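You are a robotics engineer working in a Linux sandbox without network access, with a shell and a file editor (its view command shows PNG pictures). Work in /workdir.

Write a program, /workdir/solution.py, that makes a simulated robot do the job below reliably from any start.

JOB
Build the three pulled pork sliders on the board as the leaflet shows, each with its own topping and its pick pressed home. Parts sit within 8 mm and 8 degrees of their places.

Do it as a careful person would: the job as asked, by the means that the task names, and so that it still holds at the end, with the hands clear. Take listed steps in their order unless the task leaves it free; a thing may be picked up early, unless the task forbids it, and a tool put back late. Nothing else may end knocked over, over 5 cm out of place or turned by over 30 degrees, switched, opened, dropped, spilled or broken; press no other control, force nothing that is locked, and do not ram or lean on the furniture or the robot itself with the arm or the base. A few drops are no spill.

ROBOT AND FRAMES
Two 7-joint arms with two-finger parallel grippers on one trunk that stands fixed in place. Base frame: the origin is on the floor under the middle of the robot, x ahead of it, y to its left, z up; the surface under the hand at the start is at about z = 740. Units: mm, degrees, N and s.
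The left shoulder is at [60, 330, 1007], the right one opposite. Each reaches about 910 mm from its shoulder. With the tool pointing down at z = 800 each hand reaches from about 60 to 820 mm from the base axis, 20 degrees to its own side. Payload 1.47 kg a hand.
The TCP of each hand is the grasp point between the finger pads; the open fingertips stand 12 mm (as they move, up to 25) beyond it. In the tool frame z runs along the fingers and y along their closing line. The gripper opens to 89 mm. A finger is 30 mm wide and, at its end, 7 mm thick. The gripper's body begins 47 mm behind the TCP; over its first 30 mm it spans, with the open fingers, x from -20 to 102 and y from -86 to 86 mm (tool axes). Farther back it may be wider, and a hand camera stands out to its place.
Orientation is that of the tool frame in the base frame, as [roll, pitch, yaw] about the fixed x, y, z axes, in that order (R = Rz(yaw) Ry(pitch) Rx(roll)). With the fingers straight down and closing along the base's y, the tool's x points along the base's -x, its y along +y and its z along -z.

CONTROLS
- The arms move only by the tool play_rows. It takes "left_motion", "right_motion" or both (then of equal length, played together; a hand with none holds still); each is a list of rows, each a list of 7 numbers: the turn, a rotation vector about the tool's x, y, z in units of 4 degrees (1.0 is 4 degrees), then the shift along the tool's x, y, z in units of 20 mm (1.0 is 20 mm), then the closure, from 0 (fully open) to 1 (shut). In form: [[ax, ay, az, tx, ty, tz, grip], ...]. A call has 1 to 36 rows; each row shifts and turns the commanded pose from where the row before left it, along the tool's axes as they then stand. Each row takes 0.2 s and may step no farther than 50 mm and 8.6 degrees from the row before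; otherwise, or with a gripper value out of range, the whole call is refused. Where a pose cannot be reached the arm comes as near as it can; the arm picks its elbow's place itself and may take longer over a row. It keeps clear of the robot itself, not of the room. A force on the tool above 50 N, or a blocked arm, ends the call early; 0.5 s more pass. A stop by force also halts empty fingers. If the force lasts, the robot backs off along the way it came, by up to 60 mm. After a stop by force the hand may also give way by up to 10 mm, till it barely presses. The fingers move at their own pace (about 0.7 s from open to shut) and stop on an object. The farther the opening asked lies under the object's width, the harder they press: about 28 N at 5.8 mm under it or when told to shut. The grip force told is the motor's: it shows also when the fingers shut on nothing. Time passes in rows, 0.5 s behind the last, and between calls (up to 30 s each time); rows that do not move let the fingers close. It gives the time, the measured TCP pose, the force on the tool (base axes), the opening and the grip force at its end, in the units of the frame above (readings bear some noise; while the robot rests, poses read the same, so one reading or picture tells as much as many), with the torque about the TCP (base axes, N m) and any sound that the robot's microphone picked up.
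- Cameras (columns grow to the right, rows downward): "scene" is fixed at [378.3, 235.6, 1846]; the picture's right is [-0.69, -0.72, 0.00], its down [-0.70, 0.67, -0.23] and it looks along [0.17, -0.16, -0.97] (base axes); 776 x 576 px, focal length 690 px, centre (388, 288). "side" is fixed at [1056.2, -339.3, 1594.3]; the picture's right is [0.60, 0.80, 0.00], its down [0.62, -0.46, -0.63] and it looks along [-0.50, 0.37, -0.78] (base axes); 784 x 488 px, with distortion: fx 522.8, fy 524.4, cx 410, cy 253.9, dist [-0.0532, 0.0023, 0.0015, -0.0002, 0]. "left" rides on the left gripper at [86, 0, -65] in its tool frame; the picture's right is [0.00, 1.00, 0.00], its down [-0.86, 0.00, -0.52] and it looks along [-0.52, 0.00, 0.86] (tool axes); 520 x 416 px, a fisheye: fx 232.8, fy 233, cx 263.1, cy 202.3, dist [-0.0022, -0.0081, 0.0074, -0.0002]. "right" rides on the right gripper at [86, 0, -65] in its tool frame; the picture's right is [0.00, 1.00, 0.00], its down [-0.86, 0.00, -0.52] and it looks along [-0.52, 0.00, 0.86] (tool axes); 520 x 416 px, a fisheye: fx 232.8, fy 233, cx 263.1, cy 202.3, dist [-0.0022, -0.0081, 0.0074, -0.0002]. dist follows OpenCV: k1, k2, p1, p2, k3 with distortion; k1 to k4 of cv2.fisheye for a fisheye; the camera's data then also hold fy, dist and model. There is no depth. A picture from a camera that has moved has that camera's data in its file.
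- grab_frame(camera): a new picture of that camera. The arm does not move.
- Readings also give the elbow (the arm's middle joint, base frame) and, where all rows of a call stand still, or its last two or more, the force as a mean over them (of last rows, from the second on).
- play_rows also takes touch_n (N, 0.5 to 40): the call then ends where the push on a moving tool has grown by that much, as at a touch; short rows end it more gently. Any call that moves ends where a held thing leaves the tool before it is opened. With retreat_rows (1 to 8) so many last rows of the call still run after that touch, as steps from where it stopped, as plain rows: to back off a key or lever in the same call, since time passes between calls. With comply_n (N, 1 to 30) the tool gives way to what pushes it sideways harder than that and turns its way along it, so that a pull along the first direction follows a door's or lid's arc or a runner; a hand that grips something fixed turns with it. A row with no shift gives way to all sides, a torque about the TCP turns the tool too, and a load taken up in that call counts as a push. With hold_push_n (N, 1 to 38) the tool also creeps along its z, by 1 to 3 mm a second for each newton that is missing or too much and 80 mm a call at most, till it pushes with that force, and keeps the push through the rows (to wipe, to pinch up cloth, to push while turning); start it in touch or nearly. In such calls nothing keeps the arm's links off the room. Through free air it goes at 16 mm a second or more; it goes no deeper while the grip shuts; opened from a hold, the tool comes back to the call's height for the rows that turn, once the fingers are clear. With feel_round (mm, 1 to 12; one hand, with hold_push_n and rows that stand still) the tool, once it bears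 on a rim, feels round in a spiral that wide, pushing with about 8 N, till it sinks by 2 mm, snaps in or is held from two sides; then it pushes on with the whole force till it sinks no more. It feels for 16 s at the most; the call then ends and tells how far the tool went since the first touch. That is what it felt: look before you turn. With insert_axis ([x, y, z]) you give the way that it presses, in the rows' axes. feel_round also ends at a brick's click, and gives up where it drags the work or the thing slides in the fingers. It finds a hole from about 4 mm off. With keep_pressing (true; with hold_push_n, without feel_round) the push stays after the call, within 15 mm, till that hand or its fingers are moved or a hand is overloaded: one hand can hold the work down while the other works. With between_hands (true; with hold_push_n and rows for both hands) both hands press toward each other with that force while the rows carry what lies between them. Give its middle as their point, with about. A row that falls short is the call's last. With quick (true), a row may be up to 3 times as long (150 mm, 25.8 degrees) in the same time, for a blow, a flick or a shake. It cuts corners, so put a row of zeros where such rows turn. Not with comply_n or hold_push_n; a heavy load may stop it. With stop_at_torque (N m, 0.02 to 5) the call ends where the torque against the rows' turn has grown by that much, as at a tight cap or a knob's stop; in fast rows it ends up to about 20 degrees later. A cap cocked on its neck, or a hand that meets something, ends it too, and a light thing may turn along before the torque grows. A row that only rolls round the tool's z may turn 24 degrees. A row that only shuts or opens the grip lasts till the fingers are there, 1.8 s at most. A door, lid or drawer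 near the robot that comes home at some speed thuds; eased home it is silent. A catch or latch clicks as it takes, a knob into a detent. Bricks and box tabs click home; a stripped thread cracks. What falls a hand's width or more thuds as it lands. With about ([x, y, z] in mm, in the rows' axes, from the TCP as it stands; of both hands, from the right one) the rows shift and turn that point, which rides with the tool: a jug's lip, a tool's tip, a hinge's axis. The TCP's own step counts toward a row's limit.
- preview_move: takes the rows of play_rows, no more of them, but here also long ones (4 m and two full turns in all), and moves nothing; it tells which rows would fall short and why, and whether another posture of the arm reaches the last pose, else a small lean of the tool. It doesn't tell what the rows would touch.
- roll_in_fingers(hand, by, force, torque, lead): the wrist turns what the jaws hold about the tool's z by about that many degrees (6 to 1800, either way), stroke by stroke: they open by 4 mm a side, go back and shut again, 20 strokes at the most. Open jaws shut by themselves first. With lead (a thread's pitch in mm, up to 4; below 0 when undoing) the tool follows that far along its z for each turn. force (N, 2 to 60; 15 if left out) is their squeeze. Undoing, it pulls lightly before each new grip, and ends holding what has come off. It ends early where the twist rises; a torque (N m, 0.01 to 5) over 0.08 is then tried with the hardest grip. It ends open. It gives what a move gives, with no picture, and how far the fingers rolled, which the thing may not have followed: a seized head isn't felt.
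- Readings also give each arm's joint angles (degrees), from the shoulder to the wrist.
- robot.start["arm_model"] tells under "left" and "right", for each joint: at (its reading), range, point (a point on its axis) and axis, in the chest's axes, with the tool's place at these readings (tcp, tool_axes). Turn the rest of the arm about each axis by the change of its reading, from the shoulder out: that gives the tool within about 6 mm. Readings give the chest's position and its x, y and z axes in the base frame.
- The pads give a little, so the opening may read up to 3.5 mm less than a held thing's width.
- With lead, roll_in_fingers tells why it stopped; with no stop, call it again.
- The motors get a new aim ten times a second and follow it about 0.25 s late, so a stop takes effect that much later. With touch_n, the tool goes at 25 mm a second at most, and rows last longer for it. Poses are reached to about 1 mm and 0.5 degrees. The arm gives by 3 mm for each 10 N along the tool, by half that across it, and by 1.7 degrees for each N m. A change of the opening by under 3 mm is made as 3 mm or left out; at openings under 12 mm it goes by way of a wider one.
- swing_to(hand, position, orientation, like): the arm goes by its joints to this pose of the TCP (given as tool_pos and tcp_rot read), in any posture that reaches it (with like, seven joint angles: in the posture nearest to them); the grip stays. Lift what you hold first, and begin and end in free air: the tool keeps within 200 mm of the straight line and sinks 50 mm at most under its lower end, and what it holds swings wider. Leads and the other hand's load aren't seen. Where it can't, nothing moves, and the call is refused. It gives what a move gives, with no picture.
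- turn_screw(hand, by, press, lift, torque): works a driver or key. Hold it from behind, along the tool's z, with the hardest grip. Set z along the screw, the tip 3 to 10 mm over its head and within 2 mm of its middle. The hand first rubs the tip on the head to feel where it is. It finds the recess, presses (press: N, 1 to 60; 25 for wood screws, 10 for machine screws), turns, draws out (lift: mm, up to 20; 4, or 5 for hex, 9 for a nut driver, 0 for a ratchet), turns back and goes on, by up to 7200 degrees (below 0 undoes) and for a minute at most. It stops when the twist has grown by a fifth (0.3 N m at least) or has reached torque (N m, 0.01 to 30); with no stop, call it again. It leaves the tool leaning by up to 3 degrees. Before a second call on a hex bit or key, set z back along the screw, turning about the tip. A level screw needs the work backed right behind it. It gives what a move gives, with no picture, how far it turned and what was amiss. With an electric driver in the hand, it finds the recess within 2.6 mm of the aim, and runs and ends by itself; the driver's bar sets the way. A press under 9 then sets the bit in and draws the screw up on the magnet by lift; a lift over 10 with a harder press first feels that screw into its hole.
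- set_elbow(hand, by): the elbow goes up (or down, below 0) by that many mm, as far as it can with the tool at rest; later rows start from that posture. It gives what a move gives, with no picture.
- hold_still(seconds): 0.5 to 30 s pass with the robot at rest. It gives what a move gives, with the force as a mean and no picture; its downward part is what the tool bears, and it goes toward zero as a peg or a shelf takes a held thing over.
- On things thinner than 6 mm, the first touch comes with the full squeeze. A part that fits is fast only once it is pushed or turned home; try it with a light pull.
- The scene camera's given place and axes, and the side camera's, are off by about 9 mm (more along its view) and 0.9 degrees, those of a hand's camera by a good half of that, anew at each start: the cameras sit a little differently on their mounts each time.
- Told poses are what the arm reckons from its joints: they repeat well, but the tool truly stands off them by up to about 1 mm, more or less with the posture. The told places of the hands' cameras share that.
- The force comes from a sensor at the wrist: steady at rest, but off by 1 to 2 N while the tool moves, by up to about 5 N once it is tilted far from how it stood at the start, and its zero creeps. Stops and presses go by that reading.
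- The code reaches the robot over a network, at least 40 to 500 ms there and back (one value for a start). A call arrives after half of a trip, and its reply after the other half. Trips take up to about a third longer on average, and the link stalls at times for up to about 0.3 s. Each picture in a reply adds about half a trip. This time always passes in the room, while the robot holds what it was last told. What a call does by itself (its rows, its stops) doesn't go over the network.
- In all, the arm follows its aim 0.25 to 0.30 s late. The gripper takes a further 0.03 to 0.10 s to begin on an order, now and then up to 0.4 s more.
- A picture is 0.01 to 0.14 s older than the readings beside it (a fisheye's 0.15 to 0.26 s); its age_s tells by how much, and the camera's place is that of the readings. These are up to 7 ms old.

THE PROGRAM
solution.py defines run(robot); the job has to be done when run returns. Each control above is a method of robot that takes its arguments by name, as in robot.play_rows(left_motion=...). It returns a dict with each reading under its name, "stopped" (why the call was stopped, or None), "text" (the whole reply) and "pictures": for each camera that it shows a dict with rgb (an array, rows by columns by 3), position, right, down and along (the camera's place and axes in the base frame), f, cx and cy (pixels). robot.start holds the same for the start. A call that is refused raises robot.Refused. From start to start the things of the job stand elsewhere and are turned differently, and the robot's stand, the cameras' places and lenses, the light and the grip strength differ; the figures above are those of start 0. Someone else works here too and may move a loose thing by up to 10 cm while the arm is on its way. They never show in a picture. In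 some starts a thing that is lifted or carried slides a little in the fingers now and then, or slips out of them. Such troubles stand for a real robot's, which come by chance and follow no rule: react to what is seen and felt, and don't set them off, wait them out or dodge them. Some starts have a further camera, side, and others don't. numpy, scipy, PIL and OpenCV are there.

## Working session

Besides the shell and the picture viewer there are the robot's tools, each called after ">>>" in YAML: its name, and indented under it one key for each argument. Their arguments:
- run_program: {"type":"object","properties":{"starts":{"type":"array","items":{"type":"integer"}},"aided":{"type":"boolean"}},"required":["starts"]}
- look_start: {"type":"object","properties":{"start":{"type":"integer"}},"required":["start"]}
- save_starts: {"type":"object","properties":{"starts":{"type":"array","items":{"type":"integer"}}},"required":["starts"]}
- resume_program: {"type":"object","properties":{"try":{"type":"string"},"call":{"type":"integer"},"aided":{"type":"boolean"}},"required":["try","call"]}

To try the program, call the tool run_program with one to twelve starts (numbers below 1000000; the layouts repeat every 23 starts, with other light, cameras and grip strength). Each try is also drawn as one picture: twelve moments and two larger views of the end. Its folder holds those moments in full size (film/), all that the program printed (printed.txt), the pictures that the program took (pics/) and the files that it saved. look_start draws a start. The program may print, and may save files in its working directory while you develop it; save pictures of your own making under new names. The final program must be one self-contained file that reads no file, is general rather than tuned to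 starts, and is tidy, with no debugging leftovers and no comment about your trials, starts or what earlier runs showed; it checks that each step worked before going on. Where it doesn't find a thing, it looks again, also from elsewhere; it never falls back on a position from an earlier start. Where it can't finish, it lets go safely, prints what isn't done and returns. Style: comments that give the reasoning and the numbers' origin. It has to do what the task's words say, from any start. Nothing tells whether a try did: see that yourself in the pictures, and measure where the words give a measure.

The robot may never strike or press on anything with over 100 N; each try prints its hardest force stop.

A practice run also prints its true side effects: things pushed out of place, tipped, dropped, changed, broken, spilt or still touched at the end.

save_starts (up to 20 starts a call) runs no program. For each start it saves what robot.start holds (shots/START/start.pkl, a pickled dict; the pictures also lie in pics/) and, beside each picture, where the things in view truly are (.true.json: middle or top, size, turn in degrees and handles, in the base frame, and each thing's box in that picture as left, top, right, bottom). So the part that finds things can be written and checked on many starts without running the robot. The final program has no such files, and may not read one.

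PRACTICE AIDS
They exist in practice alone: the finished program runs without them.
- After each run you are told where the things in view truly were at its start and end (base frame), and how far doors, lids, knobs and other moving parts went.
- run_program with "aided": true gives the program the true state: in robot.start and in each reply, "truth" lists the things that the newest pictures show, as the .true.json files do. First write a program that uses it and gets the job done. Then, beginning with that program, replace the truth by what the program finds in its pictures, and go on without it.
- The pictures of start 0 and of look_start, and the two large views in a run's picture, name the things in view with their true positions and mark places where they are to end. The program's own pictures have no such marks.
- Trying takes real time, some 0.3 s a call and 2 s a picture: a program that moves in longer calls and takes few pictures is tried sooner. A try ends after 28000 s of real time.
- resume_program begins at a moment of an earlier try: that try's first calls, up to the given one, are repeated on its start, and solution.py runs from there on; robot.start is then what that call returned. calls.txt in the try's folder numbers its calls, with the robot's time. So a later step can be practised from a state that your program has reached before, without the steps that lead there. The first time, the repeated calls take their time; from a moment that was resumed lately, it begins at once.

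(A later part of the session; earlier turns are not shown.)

View /workdir/w/leaf4.png

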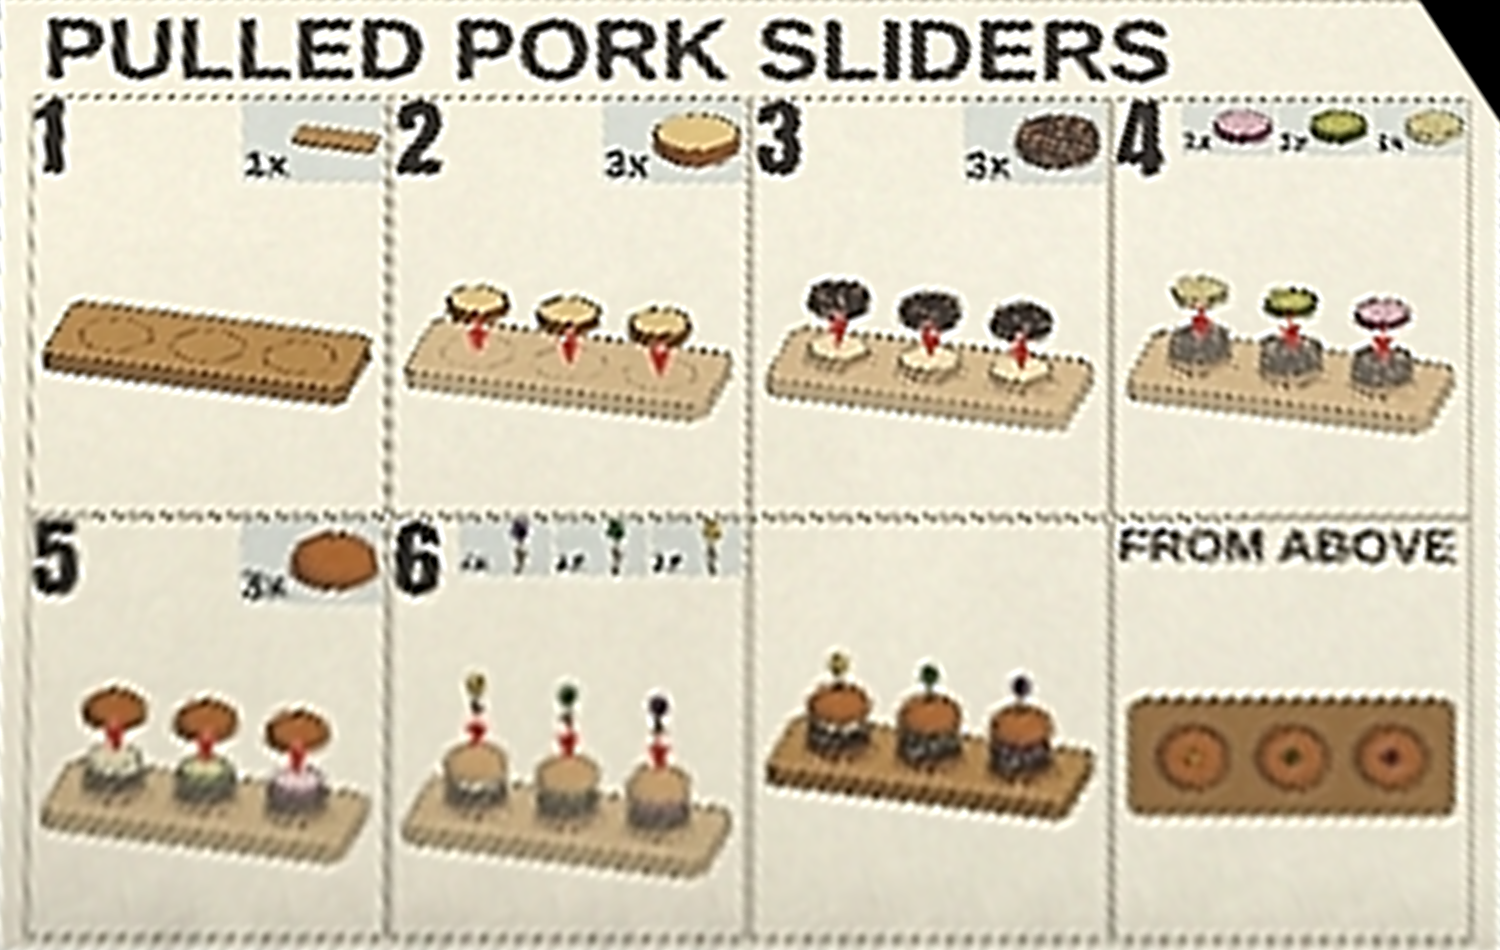

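>>> save_starts:
  starts: [12,13,14,15,16,17,18,19,20,21,22]

```text
shots/12: start.pkl, pics/000_scene.true.json, pics/000_right.true.json, pics/000_left.true.json, pics/000_side.true.json
shots/13: start.pkl, pics/000_scene.true.json, pics/000_right.true.json, pics/000_left.true.json, pics/000_side.true.json
shots/14: start.pkl, pics/000_scene.true.json, pics/000_right.true.json, pics/000_left.true.json, pics/000_side.true.json
shots/15: start.pkl, pics/000_scene.true.json, pics/000_right.true.json, pics/000_left.true.json, pics/000_side.true.json
shots/16: start.pkl, pics/000_scene.true.json, pics/000_right.true.json, pics/000_left.true.json, pics/000_side.true.json
shots/17: start.pkl, pics/000_scene.true.json, pics/000_right.true.json, pics/000_left.true.json, pics/000_side.true.json
shots/18: start.pkl, pics/000_scene.true.json, pics/000_right.true.json, pics/000_left.true.json, pics/000_side.true.json
shots/19: start.pkl, pics/000_scene.true.json, pics/000_right.true.json, pics/000_left.true.json, pics/000_side.true.json
shots/20: start.pkl, pics/000_scene.true.json, pics/000_right.true.json, pics/000_left.true.json, pics/000_side.true.json
shots/21: start.pkl, pics/000_scene.true.json, pics/000_right.true.json, pics/000_left.true.json, pics/000_side.true.json
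shots/22: start.pkl, pics/000_scene.true.json, pics/000_right.true.json, pics/000_left.true.json, pics/000_side.true.json
```

```bash
cd /workdir; python3 - <<'E'
import json,glob,pickle, numpy as np
for s in range(23):
    th={}
    for f in glob.glob(f'/workdir/shots/{s}/pics/*.true.json'):
        for t in json.load(open(f))['things']:
            th[(t['name'],tuple(t['centre']))]=t
    st=pickle.load(open(f'/workdir/shots/{s}/start.pkl','rb'))
    def d(c,side): return np.hypot(c[0]-60,c[1]-330*side)
    b=[t for t in th.values() if t['name']=='slider board'][0]
    u=np.array([np.cos(np.radians(b['yaw'])),np.sin(np.radians(b['yaw']))])
    rings=[np.array(b['centre'][:2])+k*88*u for k in (-1,0,1)]
    pk=[t['centre'] for t in th.values() if 'pick' in t['name'].split()]
    print(s,len(th),list(st['pictures'])[3:], 'board',b['centre'],b['yaw'],'ringL %d ringR %d'%(max(d(r,1) for r in rings),max(d(r,-1) for r in rings)),
      'bunL %d'%max(d(t['centre'],1) for t in th.values() if 'bun' in t['name']),'porkR %d'%max(d(t['centre'],-1) for t in th.values() if 'pork' in t['name']),'picks',[(int(p[0]),int(p[1]),int(min(d(p,1),d(p,-1)))) for p in pk], st['pictures']['scene']['position'].round(), st['pictures']['scene']['f'])
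E
```

```text
0 16 ['side'] board [504.0, 106.0, 749.0] -109.0 ringL 516 ringR 702 bunL 656 porkR 702 picks [(681, 136, 650), (657, 98, 640), (706, 173, 664)] [ 378.  236. 1846.] 690.1
1 16 ['side'] board [443.0, 39.0, 749.0] 40.0 ringL 507 ringR 619 bunL 633 porkR 680 picks [(693, 78, 681), (714, 38, 716), (671, 117, 647)] [ 368.  380. 1769.] 588.7
2 16 ['side'] board [661.0, 105.0, 749.0] -84.0 ringL 685 ringR 789 bunL 646 porkR 685 picks [(770, 100, 746), (770, 55, 761), (770, 145, 733)] [ 674.  103. 1845.] 773.1
3 16 ['side'] board [521.0, -33.0, 749.0] -31.0 ringL 674 ringR 592 bunL 623 porkR 681 picks [(778, 17, 783), (781, -28, 781), (776, 62, 764)] [ 340.  184. 1808.] 647.7
4 16 ['side'] board [615.0, 73.0, 749.0] -169.0 ringL 684 ringR 766 bunL 593 porkR 695 picks [(803, 5, 810), (802, -40, 796), (803, 50, 794)] [ 644.  -13. 1812.] 593.3
5 16 ['side'] board [584.0, -6.0, 749.0] -54.0 ringL 705 ringR 628 bunL 623 porkR 680 picks [(781, -36, 778), (781, -81, 762), (781, 9, 789)] [ 688.  132. 1840.] 465.4
6 16 ['side'] board [572.0, -55.0, 749.0] 151.0 ringL 727 ringR 633 bunL 610 porkR 633 picks [(768, -33, 767), (768, -78, 751), (768, 12, 776)] [ 484.  137. 1846.] 503.3
7 16 ['side'] board [537.0, 4.0, 749.0] -133.0 ringL 597 ringR 668 bunL 649 porkR 659 picks [(743, 73, 729), (738, 28, 742), (748, 118, 719)] [ 346.  311. 1804.] 635.0
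8 16 ['side'] board [505.0, 75.0, 749.0] 31.0 ringL 561 ringR 688 bunL 617 porkR 630 picks [(733, 9, 745), (708, -28, 714), (758, 47, 753)] [ 264.  288. 1772.] 679.7
9 16 ['side'] board [656.0, 12.0, 749.0] -93.0 ringL 717 ringR 738 bunL 626 porkR 700 picks [(798, -113, 769), (808, -157, 767), (787, -70, 772)] [ 431.  148. 1847.] 644.8
10 16 ['side'] board [558.0, 47.0, 749.0] 56.0 ringL 586 ringR 708 bunL 550 porkR 658 picks [(783, -20, 786), (783, -65, 770), (782, 25, 783)] [ 423.  383. 1781.] 554.0
11 16 ['side'] board [542.0, 42.0, 749.0] -150.0 ringL 609 ringR 696 bunL 665 porkR 659 picks [(739, 91, 719), (743, 46, 739), (735, 136, 702)] [ 694.  303. 2189.] 633.4
12 16 ['side'] board [559.0, 111.0, 749.0] -156.0 ringL 607 ringR 750 bunL 639 porkR 632 picks [(768, 14, 775), (761, -30, 762), (774, 59, 763)] [ 428.  239. 1834.] 660.4
13 16 ['side'] board [517.0, 80.0, 749.0] -162.0 ringL 584 ringR 695 bunL 552 porkR 705 picks [(784, 140, 748), (808, 102, 781), (761, 179, 717)] [ 408. -194. 1832.] 644.8
14 16 ['side'] board [539.0, 40.0, 749.0] 20.0 ringL 618 ringR 689 bunL 694 porkR 656 picks [(754, 54, 746), (758, 9, 768), (750, 98, 727)] [ 209.  263. 2137.] 791.3
15 16 ['side'] board [498.0, 22.0, 749.0] 37.0 ringL 568 ringR 649 bunL 616 porkR 664 picks [(730, 40, 730), (723, -5, 738), (736, 84, 719)] [ 332.  230. 1797.] 624.1
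16 16 ['side'] board [525.0, 123.0, 749.0] -162.0 ringL 577 ringR 729 bunL 739 porkR 671 picks [(765, 139, 730), (741, 101, 718), (789, 177, 744)] [ 366.  330. 1836.] 698.1
17 16 ['side'] board [519.0, 100.0, 749.0] 68.0 ringL 527 ringR 709 bunL 720 porkR 747 picks [(742, 154, 704), (754, 111, 727), (729, 197, 682)] [ 427.  326. 1823.] 680.7
18 16 ['side'] board [555.0, 63.0, 749.0] -148.0 ringL 610 ringR 719 bunL 698 porkR 698 picks [(756, 18, 762), (761, -27, 763), (751, 63, 740)] [ 374.   90. 1848.] 763.6
19 16 ['side'] board [585.0, 60.0, 749.0] 125.0 ringL 669 ringR 662 bunL 708 porkR 690 picks [(771, 19, 776), (769, -26, 771), (774, 64, 761)] [ 362.   45. 1850.] 780.5
20 16 ['side'] board [516.0, 60.0, 749.0] 21.0 ringL 588 ringR 683 bunL 652 porkR 723 picks [(735, 71, 722), (733, 26, 738), (737, 116, 710)] [ 658.  132. 1862.] 574.4
21 16 ['side'] board [499.0, 119.0, 749.0] -23.0 ringL 574 ringR 665 bunL 607 porkR 704 picks [(771, 79, 754), (779, 35, 777), (762, 123, 731)] [ 384.  296. 1790.] 572.5
22 16 ['side'] board [472.0, -18.0, 749.0] 179.0 ringL 610 ringR 588 bunL 591 porkR 691 picks [(688, 39, 692), (678, -5, 698), (698, 83, 684)] [ 274. -346. 2148.] 791.3
```

```bash
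cd /workdir; python3 - <<'E'
import cv2, numpy as np
T=cv2.resize(cv2.imread('w/leaf4.png'),(600,380),interpolation=cv2.INTER_AREA)
sift=cv2.SIFT_create()
import pickle
def feats(im): return sift.detectAndCompute(cv2.cvtColor(im,cv2.COLOR_BGR2GRAY),None)
# several squashed templates to deal with foreshortening
tpl=[]
for sy in (1,0.7,0.5):
    t=cv2.resize(T,(600,int(380*sy)),interpolation=cv2.INTER_AREA); k,d=feats(t); tpl.append((np.float32([[p.pt[0],p.pt[1]/sy] for p in k]),d))
tiles=[]
for s in range(23):
    im=cv2.resize(cv2.imread(f'shots/{s}/pics/000_scene.png'),None,fx=2,fy=2,interpolation=cv2.INTER_CUBIC)
    k,d=feats(im); A=[];B=[]
    for p,dt in tpl:
        for m,n in cv2.BFMatcher().knnMatch(dt,d,k=2):
            if m.distance<0.8*n.distance: A.append(p[m.queryIdx]);B.append(k[m.trainIdx].pt)
    H,inl=cv2.findHomography(np.float32(B),np.float32(A),cv2.RANSAC,3)
    w=cv2.warpPerspective(im,H,(600,380),flags=cv2.INTER_CUBIC)
    t=np.hstack([w[90:190,445:595],w[255:355,155:305]]); cv2.putText(t,str(s),(2,14),0,0.5,(0,0,255),1)
    tiles.append(t)
tiles.append(tiles[0]*0)
cv2.imwrite('w/leafs.png',np.vstack([np.hstack(tiles[i:i+4]) for i in range(0,24,4)]))
E
```

```text
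(no output)
```

View /workdir/w/leafs.png

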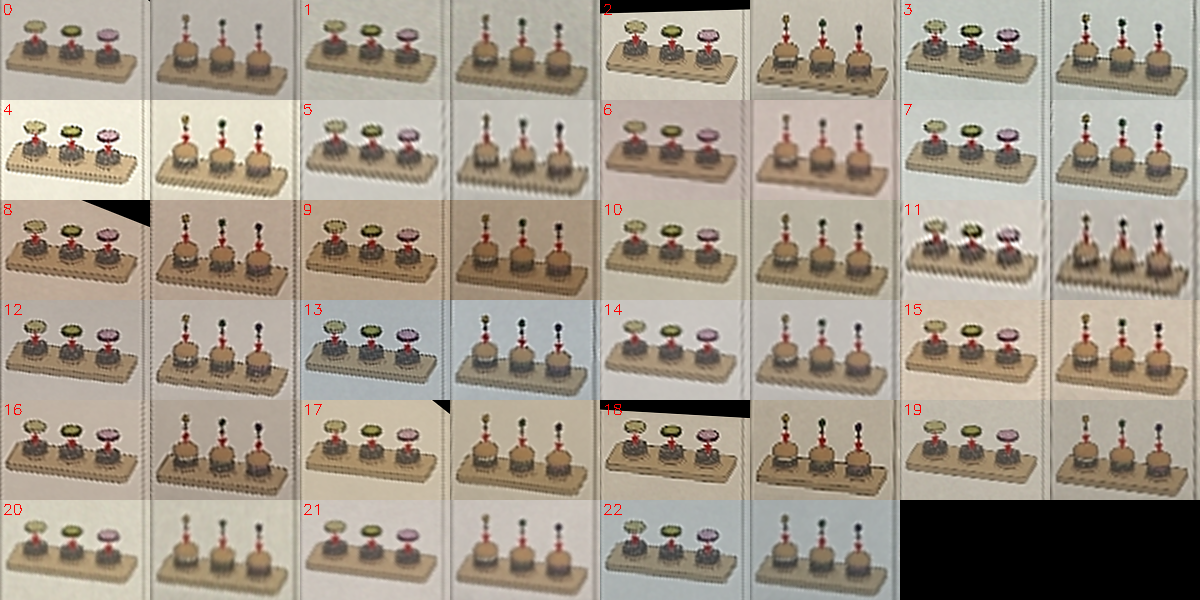

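```bash
cd /workdir; cat > w/lib.py <<'E'
import numpy as np, cv2, pickle
from scipy.spatial.transform import Rotation as Rot
np.set_printoptions(precision=1,suppress=True,linewidth=200)
SH={'left':np.array([60.,330,1007]),'right':np.array([60.,-330,1007])}
def orient(heading,tilt=0.):
    """tool x toward heading (deg), tool z leaning by tilt toward heading"""
    h,t=np.radians(heading),np.radians(tilt)
    d=np.array([np.cos(h),np.sin(h),0]); up=np.array([0,0,1.])
    z=np.sin(t)*d-np.cos(t)*up; x=np.cos(t)*d+np.sin(t)*up
    return np.column_stack([x,np.cross(z,x),z])
class Arm:
    def __init__(s,robot,side):
        s.r=robot; s.side=side; s.last=robot.start; s.grip=0.; s.sync()
    def sync(s):
        s.p=np.array(s.last[s.side+'_tool_pos'],float); s.R=Rot.from_euler('xyz',s.last[s.side+'_tcp_rot'],degrees=True).as_matrix()
    def g(s,k): return s.last[s.side+'_'+k]
    def rows(s,p,R,step=40,turn=8):
        p=np.array(p,float); w=Rot.from_matrix(s.R.T@R).as_rotvec()
        n=max(1,int(np.ceil(max(np.linalg.norm(p-s.p)/step,np.degrees(np.linalg.norm(w))/turn))))
        out=[]; Rc=s.R
        for i in range(n):
            out.append([*(np.degrees(w)/n/4),*(Rc.T@(p-s.p)/n/20),s.grip]); Rc=Rc@Rot.from_rotvec(w/n).as_matrix()
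        return out
    def play(s,rows,**k):
        for i in range(0,len(rows),36):
            s.last=s.r.play_rows(**{s.side+'_motion':[[float(x) for x in r] for r in rows[i:i+36]]},**k)
            if s.last['stopped']: break
        return s.last
    def go(s,p,R=None,step=40,**k):
        R=s.R if R is None else R
        s.play(s.rows(p,R,step),**k)
        s.p=np.array(p,float); s.R=R
        if s.last['stopped']: print('STOP',s.last['stopped']); s.sync()
        return s.last
    def close(s,c):
        s.grip=c; return s.play([[0,0,0,0,0,0,c]])
    def show(s,tag=''):
        print(tag,'t',s.last['t'],'cmd',s.p,'pos',s.g('tool_pos'),s.g('tcp_rot'),'F',s.g('wrist_force'),'gap',s.g('finger_gap'),'gf',s.g('finger_force'))
def truth(rep,name): return [np.array(t['centre']) for t in rep['truth'] if t['name']==name]
E
cat > w/e1.py <<'E'
def run(robot):
    L=Arm(robot,'left'); Rr=Arm(robot,'right')
    print(type(robot.start['truth']), [k for k in dir(robot) if not k.startswith('_')])
    L.go([400,300,950],orient(90)); L.show(); print(L.last['text']); print(list(L.last), list(L.last['pictures']))
    L.go([400,300,900],orient(0)); L.show(); print(L.g('joint angles'))
    for c in (0.1,0.2,0.3,0.35,0.4,0.45,0.5,0.6,0.7,0.8,0.85,0.9,1.0,0.5,0.3):
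        L.close(c); print(c,L.g('finger_gap'),L.g('finger_force'),L.last['t'])
    for c in (0,0.2,0.35,0.45,0.8,1):
        L.go([400,300,775]); L.close(c); L.show('above')
        L.go([400,300,745],step=2,touch_n=3); L.show('touch %.2f'%c)
        if c==0: print(L.last['text'])
    L.go([400,300,900]); L.close(0)
    r=robot.grab_frame(camera='side'); print(r['text'], list(r))
    L.go([640,136,900]); robot.grab_frame(camera='left')
    L.go([640,136,850],orient(-10,20)); robot.grab_frame(camera='left')
    L.go([660,136,825],orient(-10,35)); robot.grab_frame(camera='left'); robot.grab_frame(camera='side');robot.grab_frame(camera='scene')
    L.go([640,200,900],orient(0,0)); 
    L.go([692,464,860]); robot.grab_frame(camera='left')
    L.go([692,464,800]); robot.grab_frame(camera='left')
    Rr.go([590,136,900],orient(180)); robot.grab_frame(camera='right')
    Rr.go([645,136,850],orient(180,-10)); robot.grab_frame(camera='right')
    Rr.go([569,-245,900],orient(180)); robot.grab_frame(camera='right')
    Rr.go([569,-245,800],orient(180)); robot.grab_frame(camera='right')
E
cat w/lib.py w/e1.py > solution.py
```

```text
(no output)
```

>>> run_program:
  starts: [0]
  aided: true

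```text
start 0: the program ran to its end; ended at 75 s after 59 calls; force stops 0; side effects: none; picture: runs/003_start0/film.png
truly, at the start (base frame, mm): slider board middle [504.0, 106.0, 749.0], turned -109.0 degrees; bun bottom middle [579.0, 522.0, 752.0], turned -75.0 degrees; pulled pork portion middle [728.0, -112.0, 753.0], turned -86.0 degrees; coleslaw portion middle [569.0, -245.0, 749.0], turned -76.0 degrees; bun top middle [670.0, 546.0, 757.0], turned -75.0 degrees; bun bottom middle [601.0, 440.0, 752.0], turned -75.0 degrees; pulled pork portion middle [735.0, -197.0, 753.0], turned -86.0 degrees; pickle slice middle [588.0, -321.0, 749.0], turned -76.0 degrees; bun top middle [692.0, 464.0, 757.0], turned -75.0 degrees; bun bottom middle [623.0, 358.0, 752.0], turned -75.0 degrees; pulled pork portion middle [742.0, -282.0, 753.0], turned -86.0 degrees; onion slice middle [549.0, -169.0, 749.0], turned -76.0 degrees; bun top middle [714.0, 382.0, 757.0], turned -75.0 degrees; yellow pick middle [681.0, 136.0, 777.0], turned -123.0 degrees; green pick middle [657.0, 98.0, 777.0], turned -123.0 degrees; purple pick middle [706.0, 173.0, 777.0], turned -123.0 degrees
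truly, at the end (base frame, mm): slider board middle [504.0, 106.0, 749.0], turned -109.0 degrees; bun bottom middle [579.0, 522.0, 752.0], turned -75.0 degrees; pulled pork portion middle [728.0, -112.0, 753.0], turned -86.0 degrees; coleslaw portion middle [569.0, -245.0, 749.0], turned -76.0 degrees; bun top middle [670.0, 546.0, 757.0], turned -75.0 degrees; bun bottom middle [601.0, 440.0, 752.0], turned -75.0 degrees; pulled pork portion middle [735.0, -197.0, 753.0], turned -86.0 degrees; pickle slice middle [588.0, -321.0, 749.0], turned -76.0 degrees; bun top middle [692.0, 464.0, 757.0], turned -75.0 degrees; bun bottom middle [623.0, 358.0, 752.0], turned -75.0 degrees; pulled pork portion middle [742.0, -282.0, 753.0], turned -86.0 degrees; onion slice middle [549.0, -169.0, 749.0], turned -76.0 degrees; bun top middle [714.0, 382.0, 757.0], turned -75.0 degrees; yellow pick middle [681.0, 136.0, 777.0], turned -123.0 degrees; green pick middle [657.0, 98.0, 777.0], turned -123.0 degrees; purple pick middle [706.0, 173.0, 777.0], turned -123.0 degrees
 15.8
0.85 12.8 0.0 16.9
0.9 8.0 0.0 18.0
1.0 0.0 22.3 19.1
0.5 44.4 0.0 20.3
0.3 62.4 0.0 21.6
above t 23.6 cmd [400. 300. 775.] pos [396.6, 287.8, 969.4] [-179.8, -0.1, 105.7] F [-0.3, 0.0, -0.2] gap 88.4 gf 0.2
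touch 0.00 t 25.0 cmd [400. 300. 745.] pos [396.1, 286.8, 964.6] [-179.6, -0.6, 105.7] F [-0.1, 0.2, 0.0] gap 88.4 gf 0.0
t: 25.0
left_tool_pos: [396.1, 286.8, 964.6]
left_tcp_rot: [-179.6, -0.6, 105.7]
left_wrist_force: [-0.1, 0.2, 0.0]
left_moment: [-0.04, -0.02, 0.01]
left_finger_gap: 88.4
left_finger_force: 0.0
left_joint angles: [132.8, -115.8, -36.9, 130.8, -74.6, 146.6, -175.4]
left_elbow: [274.9, 515.9, 917.0]
left hand out of reach, approached as far as the arm can: row 4 (row 4: joint 2, 7 at its end (1 is at the shoulder); short by 4.0 mm and 0.0 degrees)
right_tool_pos: [448.4, -112.0, 1025.2]
right_tcp_rot: [-179.9, -0.1, 180.0]
right_wrist_force: [0.0, 0.1, -0.4]
right_moment: [-0.02, -0.01, 0.0]
right_finger_gap: 88.8
right_finger_force: 0.0
right_joint angles: [33.5, -6.3, -3.9, 114.2, -0.5, 72.2, -150.4]
right_elbow: [79.3, -321.9, 1304.0]
left joints allow a turn about the tool's z of: [0.0, -360.0]
chest position: [0.2, -0.1, 1007.0]
chest axes: [[1.0, 0.0, 0.0], [0.0, 1.0, 0.0], [0.0, 0.0, 1.0]]
above t 27.0 cmd [400. 300. 775.] pos [395.5, 286.0, 994.5] [-179.6, -0.6, 105.7] F [0.1, 0.4, -0.3] gap 71.6 gf 0.1
touch 0.20 t 30.6 cmd [400. 300. 745.] pos [396.1, 286.5, 964.5] [-179.6, -0.5, 105.7] F [-0.4, 0.2, -0.1] gap 71.6 gf 0.1
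above t 32.6 cmd [400. 300. 775.] pos [395.7, 286.2, 994.5] [-179.6, -0.6, 105.7] F [-0.2, 0.0, -0.3] gap 57.6 gf 0.0
touch 0.35 t 36.2 cmd [400. 300. 745.] pos [395.4, 286.1, 964.1] [-179.6, -0.5, 105.7] F [0.0, 0.3, 0.2] gap 57.6 gf 0.1
above t 38.2 cmd [400. 300. 775.] pos [395.6, 286.4, 994.6] [-179.6, -0.6, 105.7] F [-0.5, 0.0, -0.2] gap 48.8 gf 0.0
touch 0.45 t 41.8 cmd [400. 300. 745.] pos [395.6, 286.7, 964.7] [-179.6, -0.5, 105.7] F [-0.1, 0.3, -0.5] gap 48.4 gf 0.1
above t 44.0 cmd [400. 300. 775.] pos [395.7, 286.4, 995.2] [-179.7, -0.6, 105.7] F [-0.3, 0.3, -0.2] gap 17.6 gf 0.1
touch 0.80 t 47.6 cmd [400. 300. 745.] pos [395.8, 286.5, 965.1] [-179.7, -0.6, 105.7] F [0.1, 0.0, 0.0] gap 17.6 gf 0.1
above t 49.6 cmd [400. 300. 775.] pos [395.7, 286.3, 994.8] [-179.7, -0.5, 105.7] F [-0.3, 0.1, -0.3] gap 0.0 gf 23.3
touch 1.00 t 53.3 cmd [400. 300. 745.] pos [395.7, 286.5, 964.6] [-179.7, -0.5, 105.7] F [-0.3, 0.2, 0.1] gap 0.0 gf 22.4
taken ['stopped', 'text', 'taken', 'truth', 'pictures']
```

```bash
cd /workdir; head -c 2500 runs/003_start0/printed.txt; ls runs/003_start0 runs/003_start0/pics; cat > w/lib.py <<'E'
import numpy as np, cv2, pickle
from scipy.spatial.transform import Rotation as Rot
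np.set_printoptions(precision=1,suppress=True,linewidth=200)
SH={'left':np.array([60.,330,1007]),'right':np.array([60.,-330,1007])}
def orient(heading,tilt=0.):
    """tool x toward heading (deg), tool z leaning by tilt toward heading"""
    h,t=np.radians(heading),np.radians(tilt)
    d=np.array([np.cos(h),np.sin(h),0]); up=np.array([0,0,1.])
    z=np.sin(t)*d-np.cos(t)*up; x=np.cos(t)*d+np.sin(t)*up
    return np.column_stack([x,np.cross(z,x),z])
class Arm:
    def __init__(s,robot,side):
        s.r=robot; s.side=side; s.last=robot.start; s.grip=0.; s.sync()
    def sync(s):
        s.p=np.array(s.last[s.side+'_tool_pos'],float); s.R=Rot.from_euler('xyz',s.last[s.side+'_tcp_rot'],degrees=True).as_matrix()
        y=s.R[:,1]; h=np.degrees(np.arctan2(y[0],-y[1]))
        lo=-200 if s.side=='left' else -160
        s.h=(h-lo)%360+lo
        d=np.array([np.cos(np.radians(h)),np.sin(np.radians(h)),0]); s.t=np.degrees(np.arctan2(s.R[:,2]@d,-s.R[2,2]))
    def g(s,k): return s.last[s.side+'_'+k]
    def rows(s,p,h,t,step=40,turn=7.5):
        p=np.array(p,float)
        n=max(1,int(np.ceil(max(np.linalg.norm(p-s.p)/step,np.hypot(h-s.h,t-s.t)/turn))))
        out=[]; Rc=s.R
        for i in range(1,n+1):
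            Rn=orient(s.h+(h-s.h)*i/n,s.t+(t-s.t)*i/n)
            out.append([*(Rot.from_matrix(Rc.T@Rn).as_rotvec(degrees=True)/4),*(Rc.T@(p-s.p)/n/20),s.grip]); Rc=Rn
        return out
    def play(s,rows,**k):
        for i in range(0,len(rows),36):
            s.last=s.r.play_rows(**{s.side+'_motion':[[float(x) for x in r] for r in rows[i:i+36]]},**k)
            if s.last['stopped']: break
        for l in s.last['text'].split('\n'):
            if ':' not in l[:22] and 'allow' not in l: print('   >>',l)
        return s.last
    def go(s,p,h=None,t=None,step=40,**k):
        h=s.h if h is None else h; t=s.t if t is None else t
        s.play(s.rows(p,h,t,step),**k)
        s.p=np.array(p,float); s.R=orient(h,t); s.h=h; s.t=t
        if s.last['stopped']: print('STOP',s.last['stopped'])
        if s.last['stopped'] or np.linalg.norm(s.p-s.g('tool_pos'))>3: s.sync()
        return s.last
    def close(s,c):
        s.grip=c; return s.play([[0,0,0,0,0,0,c]])
    def show(s,tag=''):
        print(tag,'t',s.last['t'],'cmd',s.p,'pos',s.g('tool_pos'),s.g('tcp_rot'),'F',s.g('wrist_force'),'gap',s.g('finger_gap'),'gf',s.g('finger_force'))
def truth(rep,name): return [np.array(t['centre']) for t in rep['truth'] if t['name']==name]
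E
cat > w/e1.py <<'E'
def run(robot):
    L=Arm(robot,'left'); Rr=Arm(robot,'right')
    L.go([400,300,900],0); L.show(); print(L.g('joint angles'))
    for c in (0,0.2,0.35,0.45,0.8,1):
        L.go([400,300,775]); L.close(c); L.show('above')
        L.go([400,300,745],step=2,touch_n=3); L.show('touch %.2f'%c)
    L.go([400,300,900]); L.close(0)
    L.go([640,136,900]); robot.grab_frame(camera='left'); L.show()
    L.go([640,136,850],-10,20); robot.grab_frame(camera='left'); L.show()
    L.go([665,136,830],-10,35); robot.grab_frame(camera='left'); robot.grab_frame(camera='side');robot.grab_frame(camera='scene'); L.show()
    L.go([640,200,900],0,0); 
    L.go([692,464,860]); robot.grab_frame(camera='left'); L.show()
    L.go([692,464,800]); robot.grab_frame(camera='left'); L.show()
    Rr.go([590,136,900],180); robot.grab_frame(camera='right'); Rr.show()
    Rr.go([645,136,850],180,-10); robot.grab_frame(camera='right'); Rr.show()
    Rr.go([569,-245,900],180,0); robot.grab_frame(camera='right'); Rr.show()
    Rr.go([569,-245,800],180); robot.grab_frame(camera='right'); Rr.show()
E
cat w/lib.py w/e1.py > solution.py
```

```text
<class 'list'> ['Refused', 'start']
 t 3.7 cmd [400. 300. 950.] pos [398.2, 289.7, 972.8] [-180.0, -0.1, 105.7] F [-0.4, 0.2, -0.2] gap 88.8 gf 0.0
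t: 3.7
left_tool_pos: [398.2, 289.7, 972.8]
left_tcp_rot: [-180.0, -0.1, 105.7]
left_wrist_force: [-0.4, 0.2, -0.2]
left_moment: [-0.01, -0.05, -0.01]
left_finger_gap: 88.8
left_finger_force: 0.0
left_joint angles: [134.1, -115.5, -34.9, 129.7, -74.6, 147.8, -175.4]
left_elbow: [279.0, 512.1, 920.0]
left hand out of reach, approached as far as the arm can: row 11 (row 11: joint 2, 7 at its end (1 is at the shoulder); short by 12.0 mm and 7.0 degrees)
right_tool_pos: [448.4, -112.0, 1025.3]
right_tcp_rot: [-179.9, -0.1, 180.0]
right_wrist_force: [-0.1, 0.0, 0.1]
right_moment: [0.0, -0.01, 0.0]
right_finger_gap: 88.8
right_finger_force: 0.0
right_joint angles: [33.5, -6.3, -3.9, 114.3, -0.5, 72.2, -150.4]
right_elbow: [79.3, -321.9, 1304.0]
left joints allow a turn about the tool's z of: [0.0, -360.0]
chest position: [0.2, -0.1, 1007.0]
chest axes: [[1.0, 0.0, 0.0], [0.0, 1.0, 0.0], [0.0, 0.0, 1.0]]
['stopped', 'text', 't', 'left_tool_pos', 'left_tcp_rot', 'left_wrist_force', 'left_moment', 'left_finger_gap', 'left_finger_force', 'left_joint angles', 'left_elbow', 'left hand out of reach, approached as far as the arm can', 'right_tool_pos', 'right_tcp_rot', 'right_wrist_force', 'right_moment', 'right_finger_gap', 'right_finger_force', 'right_joint angles', 'right_elbow', "left joints allow a turn about the tool's z of", 'chest position', 'chest axes', 'truth', 'pictures'] []
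 t 5.5 cmd [400. 300. 900.] pos [397.4, 288.9, 972.8] [-179.9, -0.1, 105.3] F [-0.2, 0.2, -0.1] gap 88.8 gf 0.0
[134.2, -115.5, -34.9, 129.8, -74.4, 147.7, -175.6]
0.1 80.0 0.0 6.6
0.2 70.8 0.0 7.7
0.3 62.0 0.0 8.8
0.35 58.0 0.0 9.6
0.4 52.8 0.0 10.7
0.45 48.8 0.0 11.5
0.5 44.0 0.0 12.6
0.6 36.0 0.0 13.7
0.7 26.8 0.0 14.8
0.8 18.0 0.1 15.8
0.85 12.8 0.0 16.9
0.9 8.0 0.0 18.0
1.0 0.0 22.3 19.1
0.5 44.4 0.0 20.3
0.3 62.4 0.0 21.6
above t 23.6 cmd [400. 300. 775.] pos [396.6, 287.8, 969.4] [-179.8, -0.1, 105.7] F [-0.3, 0.0, -0.2] gap 88.4 gf 0.2
touch 0.00 t 25.0 cmd [400. 300. 745.] pos [396.1, 286.8, 964.6] [-179.6, -0.6, 105.7] F [-0.1, 0.2, 0.0] gap 88.4 gf 0.0
t: 25.0
left_tool_pos: [396.1, 286.8, 964.6]
left_tcp_rot: [-179.6, -0.6, 105.7]
left_wrist_force: [-0.1, 0.2, 0.0]
left_moment: [-0.04, -0.02, 0.01]
left_finger_gap: 88.4
left_finger_force: 0.0
left_joint angles: [132.8, -115.8, -36.9, 130.8, -74.6, 146.6, -175.4]
left_elbow: [274.9runs/003_start0:
calls.txt
film
film.png
pics
printed.txt
solution.py

runs/003_start0/pics:
000_left.json
000_left.png
000_right.json
000_right.png
000_scene.json
000_scene.png
000_side.json
000_side.png
048_side.json
048_side.png
050_left.json
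050_left.png
052_left.json
052_left.png
054_left.json
054_left.png
055_side.json
055_side.png
057_scene.json
057_scene.png
060_left.json
060_left.png
063_left.json
063_left.png
065_right.json
065_right.png
068_right.json
068_right.png
070_right.json
070_right.png
072_right.json
072_right.png
```

>>> run_program:
  starts: [0]
  aided: true

```text
start 0: the program ran to its end; ended at 56 s after 42 calls; force stops 0; side effects: none; picture: runs/004_start0/film.png
truly, at the start (base frame, mm): slider board middle [504.0, 106.0, 749.0], turned -109.0 degrees; bun bottom middle [579.0, 522.0, 752.0], turned -75.0 degrees; pulled pork portion middle [728.0, -112.0, 753.0], turned -86.0 degrees; coleslaw portion middle [569.0, -245.0, 749.0], turned -76.0 degrees; bun top middle [670.0, 546.0, 757.0], turned -75.0 degrees; bun bottom middle [601.0, 440.0, 752.0], turned -75.0 degrees; pulled pork portion middle [735.0, -197.0, 753.0], turned -86.0 degrees; pickle slice middle [588.0, -321.0, 749.0], turned -76.0 degrees; bun top middle [692.0, 464.0, 757.0], turned -75.0 degrees; bun bottom middle [623.0, 358.0, 752.0], turned -75.0 degrees; pulled pork portion middle [742.0, -282.0, 753.0], turned -86.0 degrees; onion slice middle [549.0, -169.0, 749.0], turned -76.0 degrees; bun top middle [714.0, 382.0, 757.0], turned -75.0 degrees; yellow pick middle [681.0, 136.0, 777.0], turned -123.0 degrees; green pick middle [657.0, 98.0, 777.0], turned -123.0 degrees; purple pick middle [706.0, 173.0, 777.0], turned -123.0 degrees
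truly, at the end (base frame, mm): slider board middle [504.0, 106.0, 749.0], turned -109.0 degrees; bun bottom middle [579.0, 522.0, 752.0], turned -75.0 degrees; pulled pork portion middle [728.0, -112.0, 753.0], turned -86.0 degrees; coleslaw portion middle [569.0, -245.0, 749.0], turned -76.0 degrees; bun top middle [670.0, 546.0, 757.0], turned -75.0 degrees; bun bottom middle [601.0, 440.0, 752.0], turned -75.0 degrees; pulled pork portion middle [735.0, -197.0, 753.0], turned -86.0 degrees; pickle slice middle [588.0, -321.0, 749.0], turned -76.0 degrees; bun top middle [692.0, 464.0, 757.0], turned -75.0 degrees; bun bottom middle [623.0, 358.0, 752.0], turned -75.0 degrees; pulled pork portion middle [742.0, -282.0, 753.0], turned -86.0 degrees; onion slice middle [549.0, -169.0, 749.0], turned -76.0 degrees; bun top middle [714.0, 382.0, 757.0], turned -75.0 degrees; yellow pick middle [681.0, 136.0, 777.0], turned -123.0 degrees; green pick middle [657.0, 98.0, 777.0], turned -123.0 degrees; purple pick middle [706.0, 173.0, 777.0], turned -123.0 degrees
ded pose now lies on the row's line, as far along as the tool got
STOP stopped in row 8 (left hand): the force on the tool changed by as much as was asked; the commanded pose now lies on the row's line, as far along as the tool got
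touch 0.45 t 24.0 cmd [399.8 299.8 763.1] pos [399.8, 299.8, 763.1] [-179.9, -0.1, 0.1] F [0.1, -0.1, 0.9] gap 48.8 gf 0.0
above t 25.9 cmd [400. 300. 775.] pos [400.2, 300.1, 775.0] [179.7, 0.2, 0.0] F [-0.7, 0.1, -0.2] gap 18.0 gf 0.1
   >> stopped in row 7 (left hand): the force on the tool changed by as much as was asked; the commanded pose now lies on the row's line, as far along as the tool got
STOP stopped in row 7 (left hand): the force on the tool changed by as much as was asked; the commanded pose now lies on the row's line, as far along as the tool got
touch 0.80 t 27.9 cmd [400.2 299.8 765.7] pos [400.2, 299.8, 765.7] [179.8, 0.2, 0.0] F [0.2, 0.2, 0.0] gap 18.0 gf 0.0
above t 29.8 cmd [400. 300. 775.] pos [400.0, 299.7, 775.4] [-179.9, -0.2, 0.0] F [-0.6, 0.2, -0.3] gap 0.0 gf 22.3
   >> stopped in row 7 (left hand): the force on the tool changed by as much as was asked; the commanded pose now lies on the row's line, as far along as the tool got
STOP stopped in row 7 (left hand): the force on the tool changed by as much as was asked; the commanded pose now lies on the row's line, as far along as the tool got
touch 1.00 t 31.9 cmd [400.  299.9 764.6] pos [400.0, 299.9, 764.6] [-179.9, -0.1, 0.0] F [-0.2, 0.2, 0.6] gap 0.0 gf 22.5
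 t 37.1 cmd [640. 136. 900.] pos [640.6, 136.2, 899.2] [180.0, 0.1, 0.0] F [-0.5, 0.2, 0.4] gap 88.8 gf 0.0
 t 38.6 cmd [640. 136. 850.] pos [640.1, 136.5, 849.4] [-179.9, -19.8, -9.8] F [-0.3, 0.0, -0.1] gap 88.8 gf 0.1
 t 39.8 cmd [665. 136. 830.] pos [665.4, 136.8, 829.2] [179.7, -34.8, -9.9] F [0.1, -0.2, -0.3] gap 88.8 gf 0.1
 t 44.2 cmd [692. 464. 860.] pos [691.0, 465.3, 858.7] [179.9, 0.1, 0.3] F [-0.6, 0.2, -0.6] gap 88.8 gf 0.1
 t 45.5 cmd [692. 464. 800.] pos [691.7, 464.1, 799.0] [179.9, 0.0, 0.3] F [-0.4, 0.2, 0.3] gap 88.8 gf 0.0
 t 48.8 cmd [590. 136. 900.] pos [589.2, 136.1, 901.5] [-180.0, -0.1, 180.0] F [0.1, 0.0, -0.4] gap 88.8 gf 0.0
 t 51.0 cmd [645. 136. 850.] pos [644.4, 136.0, 849.3] [179.8, 9.9, 179.9] F [-0.1, -0.1, -0.4] gap 88.8 gf 0.2
 t 54.0 cmd [ 569. -245.  900.] pos [568.1, -245.0, 899.3] [179.9, 0.2, -179.9] F [0.2, -0.1, -0.1] gap 88.8 gf 0.0
 t 55.4 cmd [ 569. -245.  800.] pos [569.0, -245.5, 799.3] [180.0, 0.0, -179.9] F [0.4, -0.2, -0.6] gap 88.8 gf 0.1
```

```bash
cd /workdir; grep -E '^touch' runs/004_start0/printed.txt | cut -c1-110; ls runs/004_start0/pics/*.png | tr '\n' ' '; cat > w/mont.py <<'E'
import sys,cv2,numpy as np
# usage: mont.py out cols scale files...
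out,cols,sc=sys.argv[1],int(sys.argv[2]),float(sys.argv[3]); ims=[]
for f in sys.argv[4:]:
    i=cv2.imread(f); i=cv2.resize(i,None,fx=sc,fy=sc,interpolation=cv2.INTER_CUBIC if sc>1 else cv2.INTER_AREA); cv2.putText(i,f.split('/')[-1][:-4],(3,14),0,0.5,(0,255,255),1); ims.append(i)
H=max(i.shape[0] for i in ims);W=max(i.shape[1] for i in ims)
ims=[cv2.copyMakeBorder(i,0,H-i.shape[0],0,W-i.shape[1],0) for i in ims]
while len(ims)%cols: ims.append(ims[0]*0)
cv2.imwrite(out,np.vstack([np.hstack(ims[i:i+cols]) for i in range(0,len(ims),cols)]))
E
python3 w/mont.py w/a.png 3 1.1 $(ls runs/004_start0/pics/*{left,right}.png | grep -v 000_)
```

```text
touch 0.00 t 11.1 cmd [400.4 299.8 752.7] pos [400.4, 299.8, 752.7] [179.8, -0.1, 0.2] F [-0.1, 0.5, 0.8] gap 
touch 0.20 t 15.6 cmd [400.3 299.5 758.7] pos [400.3, 299.5, 758.7] [-179.9, 0.0, 0.1] F [-0.3, 0.0, 0.8] gap 
touch 0.35 t 19.9 cmd [399.5 300.5 761.9] pos [399.5, 300.5, 761.9] [-179.9, -0.1, 0.1] F [-0.5, 0.4, 0.9] gap
touch 0.45 t 24.0 cmd [399.8 299.8 763.1] pos [399.8, 299.8, 763.1] [-179.9, -0.1, 0.1] F [0.1, -0.1, 0.9] gap
touch 0.80 t 27.9 cmd [400.2 299.8 765.7] pos [400.2, 299.8, 765.7] [179.8, 0.2, 0.0] F [0.2, 0.2, 0.0] gap 18
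touch 1.00 t 31.9 cmd [400.  299.9 764.6] pos [400.0, 299.9, 764.6] [-179.9, -0.1, 0.0] F [-0.2, 0.2, 0.6] gap
runs/004_start0/pics/000_left.png runs/004_start0/pics/000_right.png runs/004_start0/pics/000_scene.png runs/004_start0/pics/000_side.png runs/004_start0/pics/029_left.png runs/004_start0/pics/032_left.png runs/004_start0/pics/034_left.png runs/004_start0/pics/035_side.png runs/004_start0/pics/036_scene.png runs/004_start0/pics/039_left.png runs/004_start0/pics/042_left.png runs/004_start0/pics/044_right.png runs/004_start0/pics/047_right.png runs/004_start0/pics/049_right.png runs/004_start0/pics/051_right.png 
```

View /workdir/w/a.png

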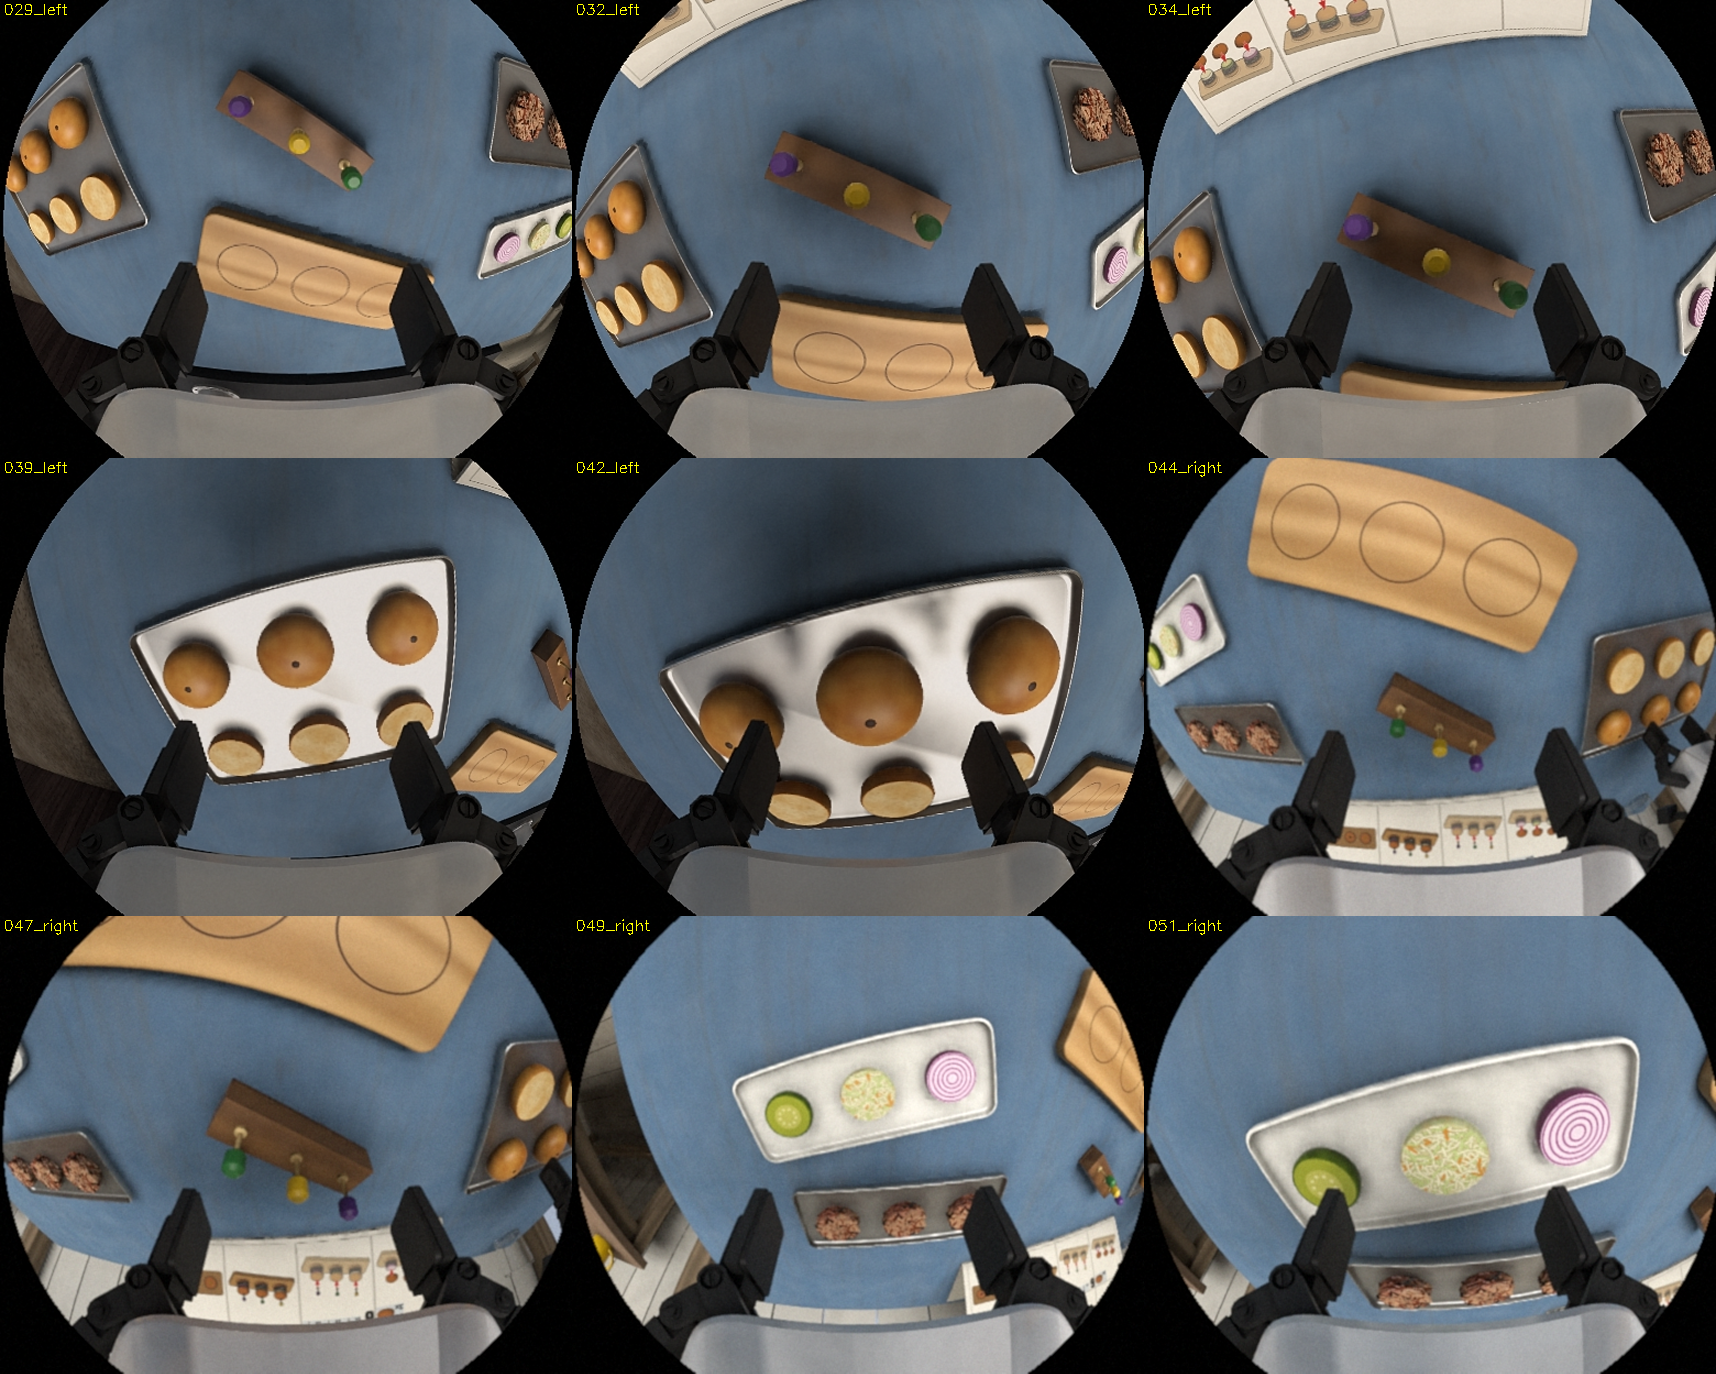

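```bash
cd /workdir; python3 - <<'E'
import cv2,numpy as np
d='runs/004_start0/pics/'
a=cv2.resize(cv2.imread(d+'047_right.png')[140:290,180:350],None,fx=4,fy=4,interpolation=cv2.INTER_CUBIC)
b=cv2.resize(cv2.imread(d+'035_side.png')[130:330,370:597],None,fx=3,fy=3,interpolation=cv2.INTER_CUBIC)
cv2.imwrite('w/a.png',np.hstack([a,b]))
E
```

```text
(no output)
```

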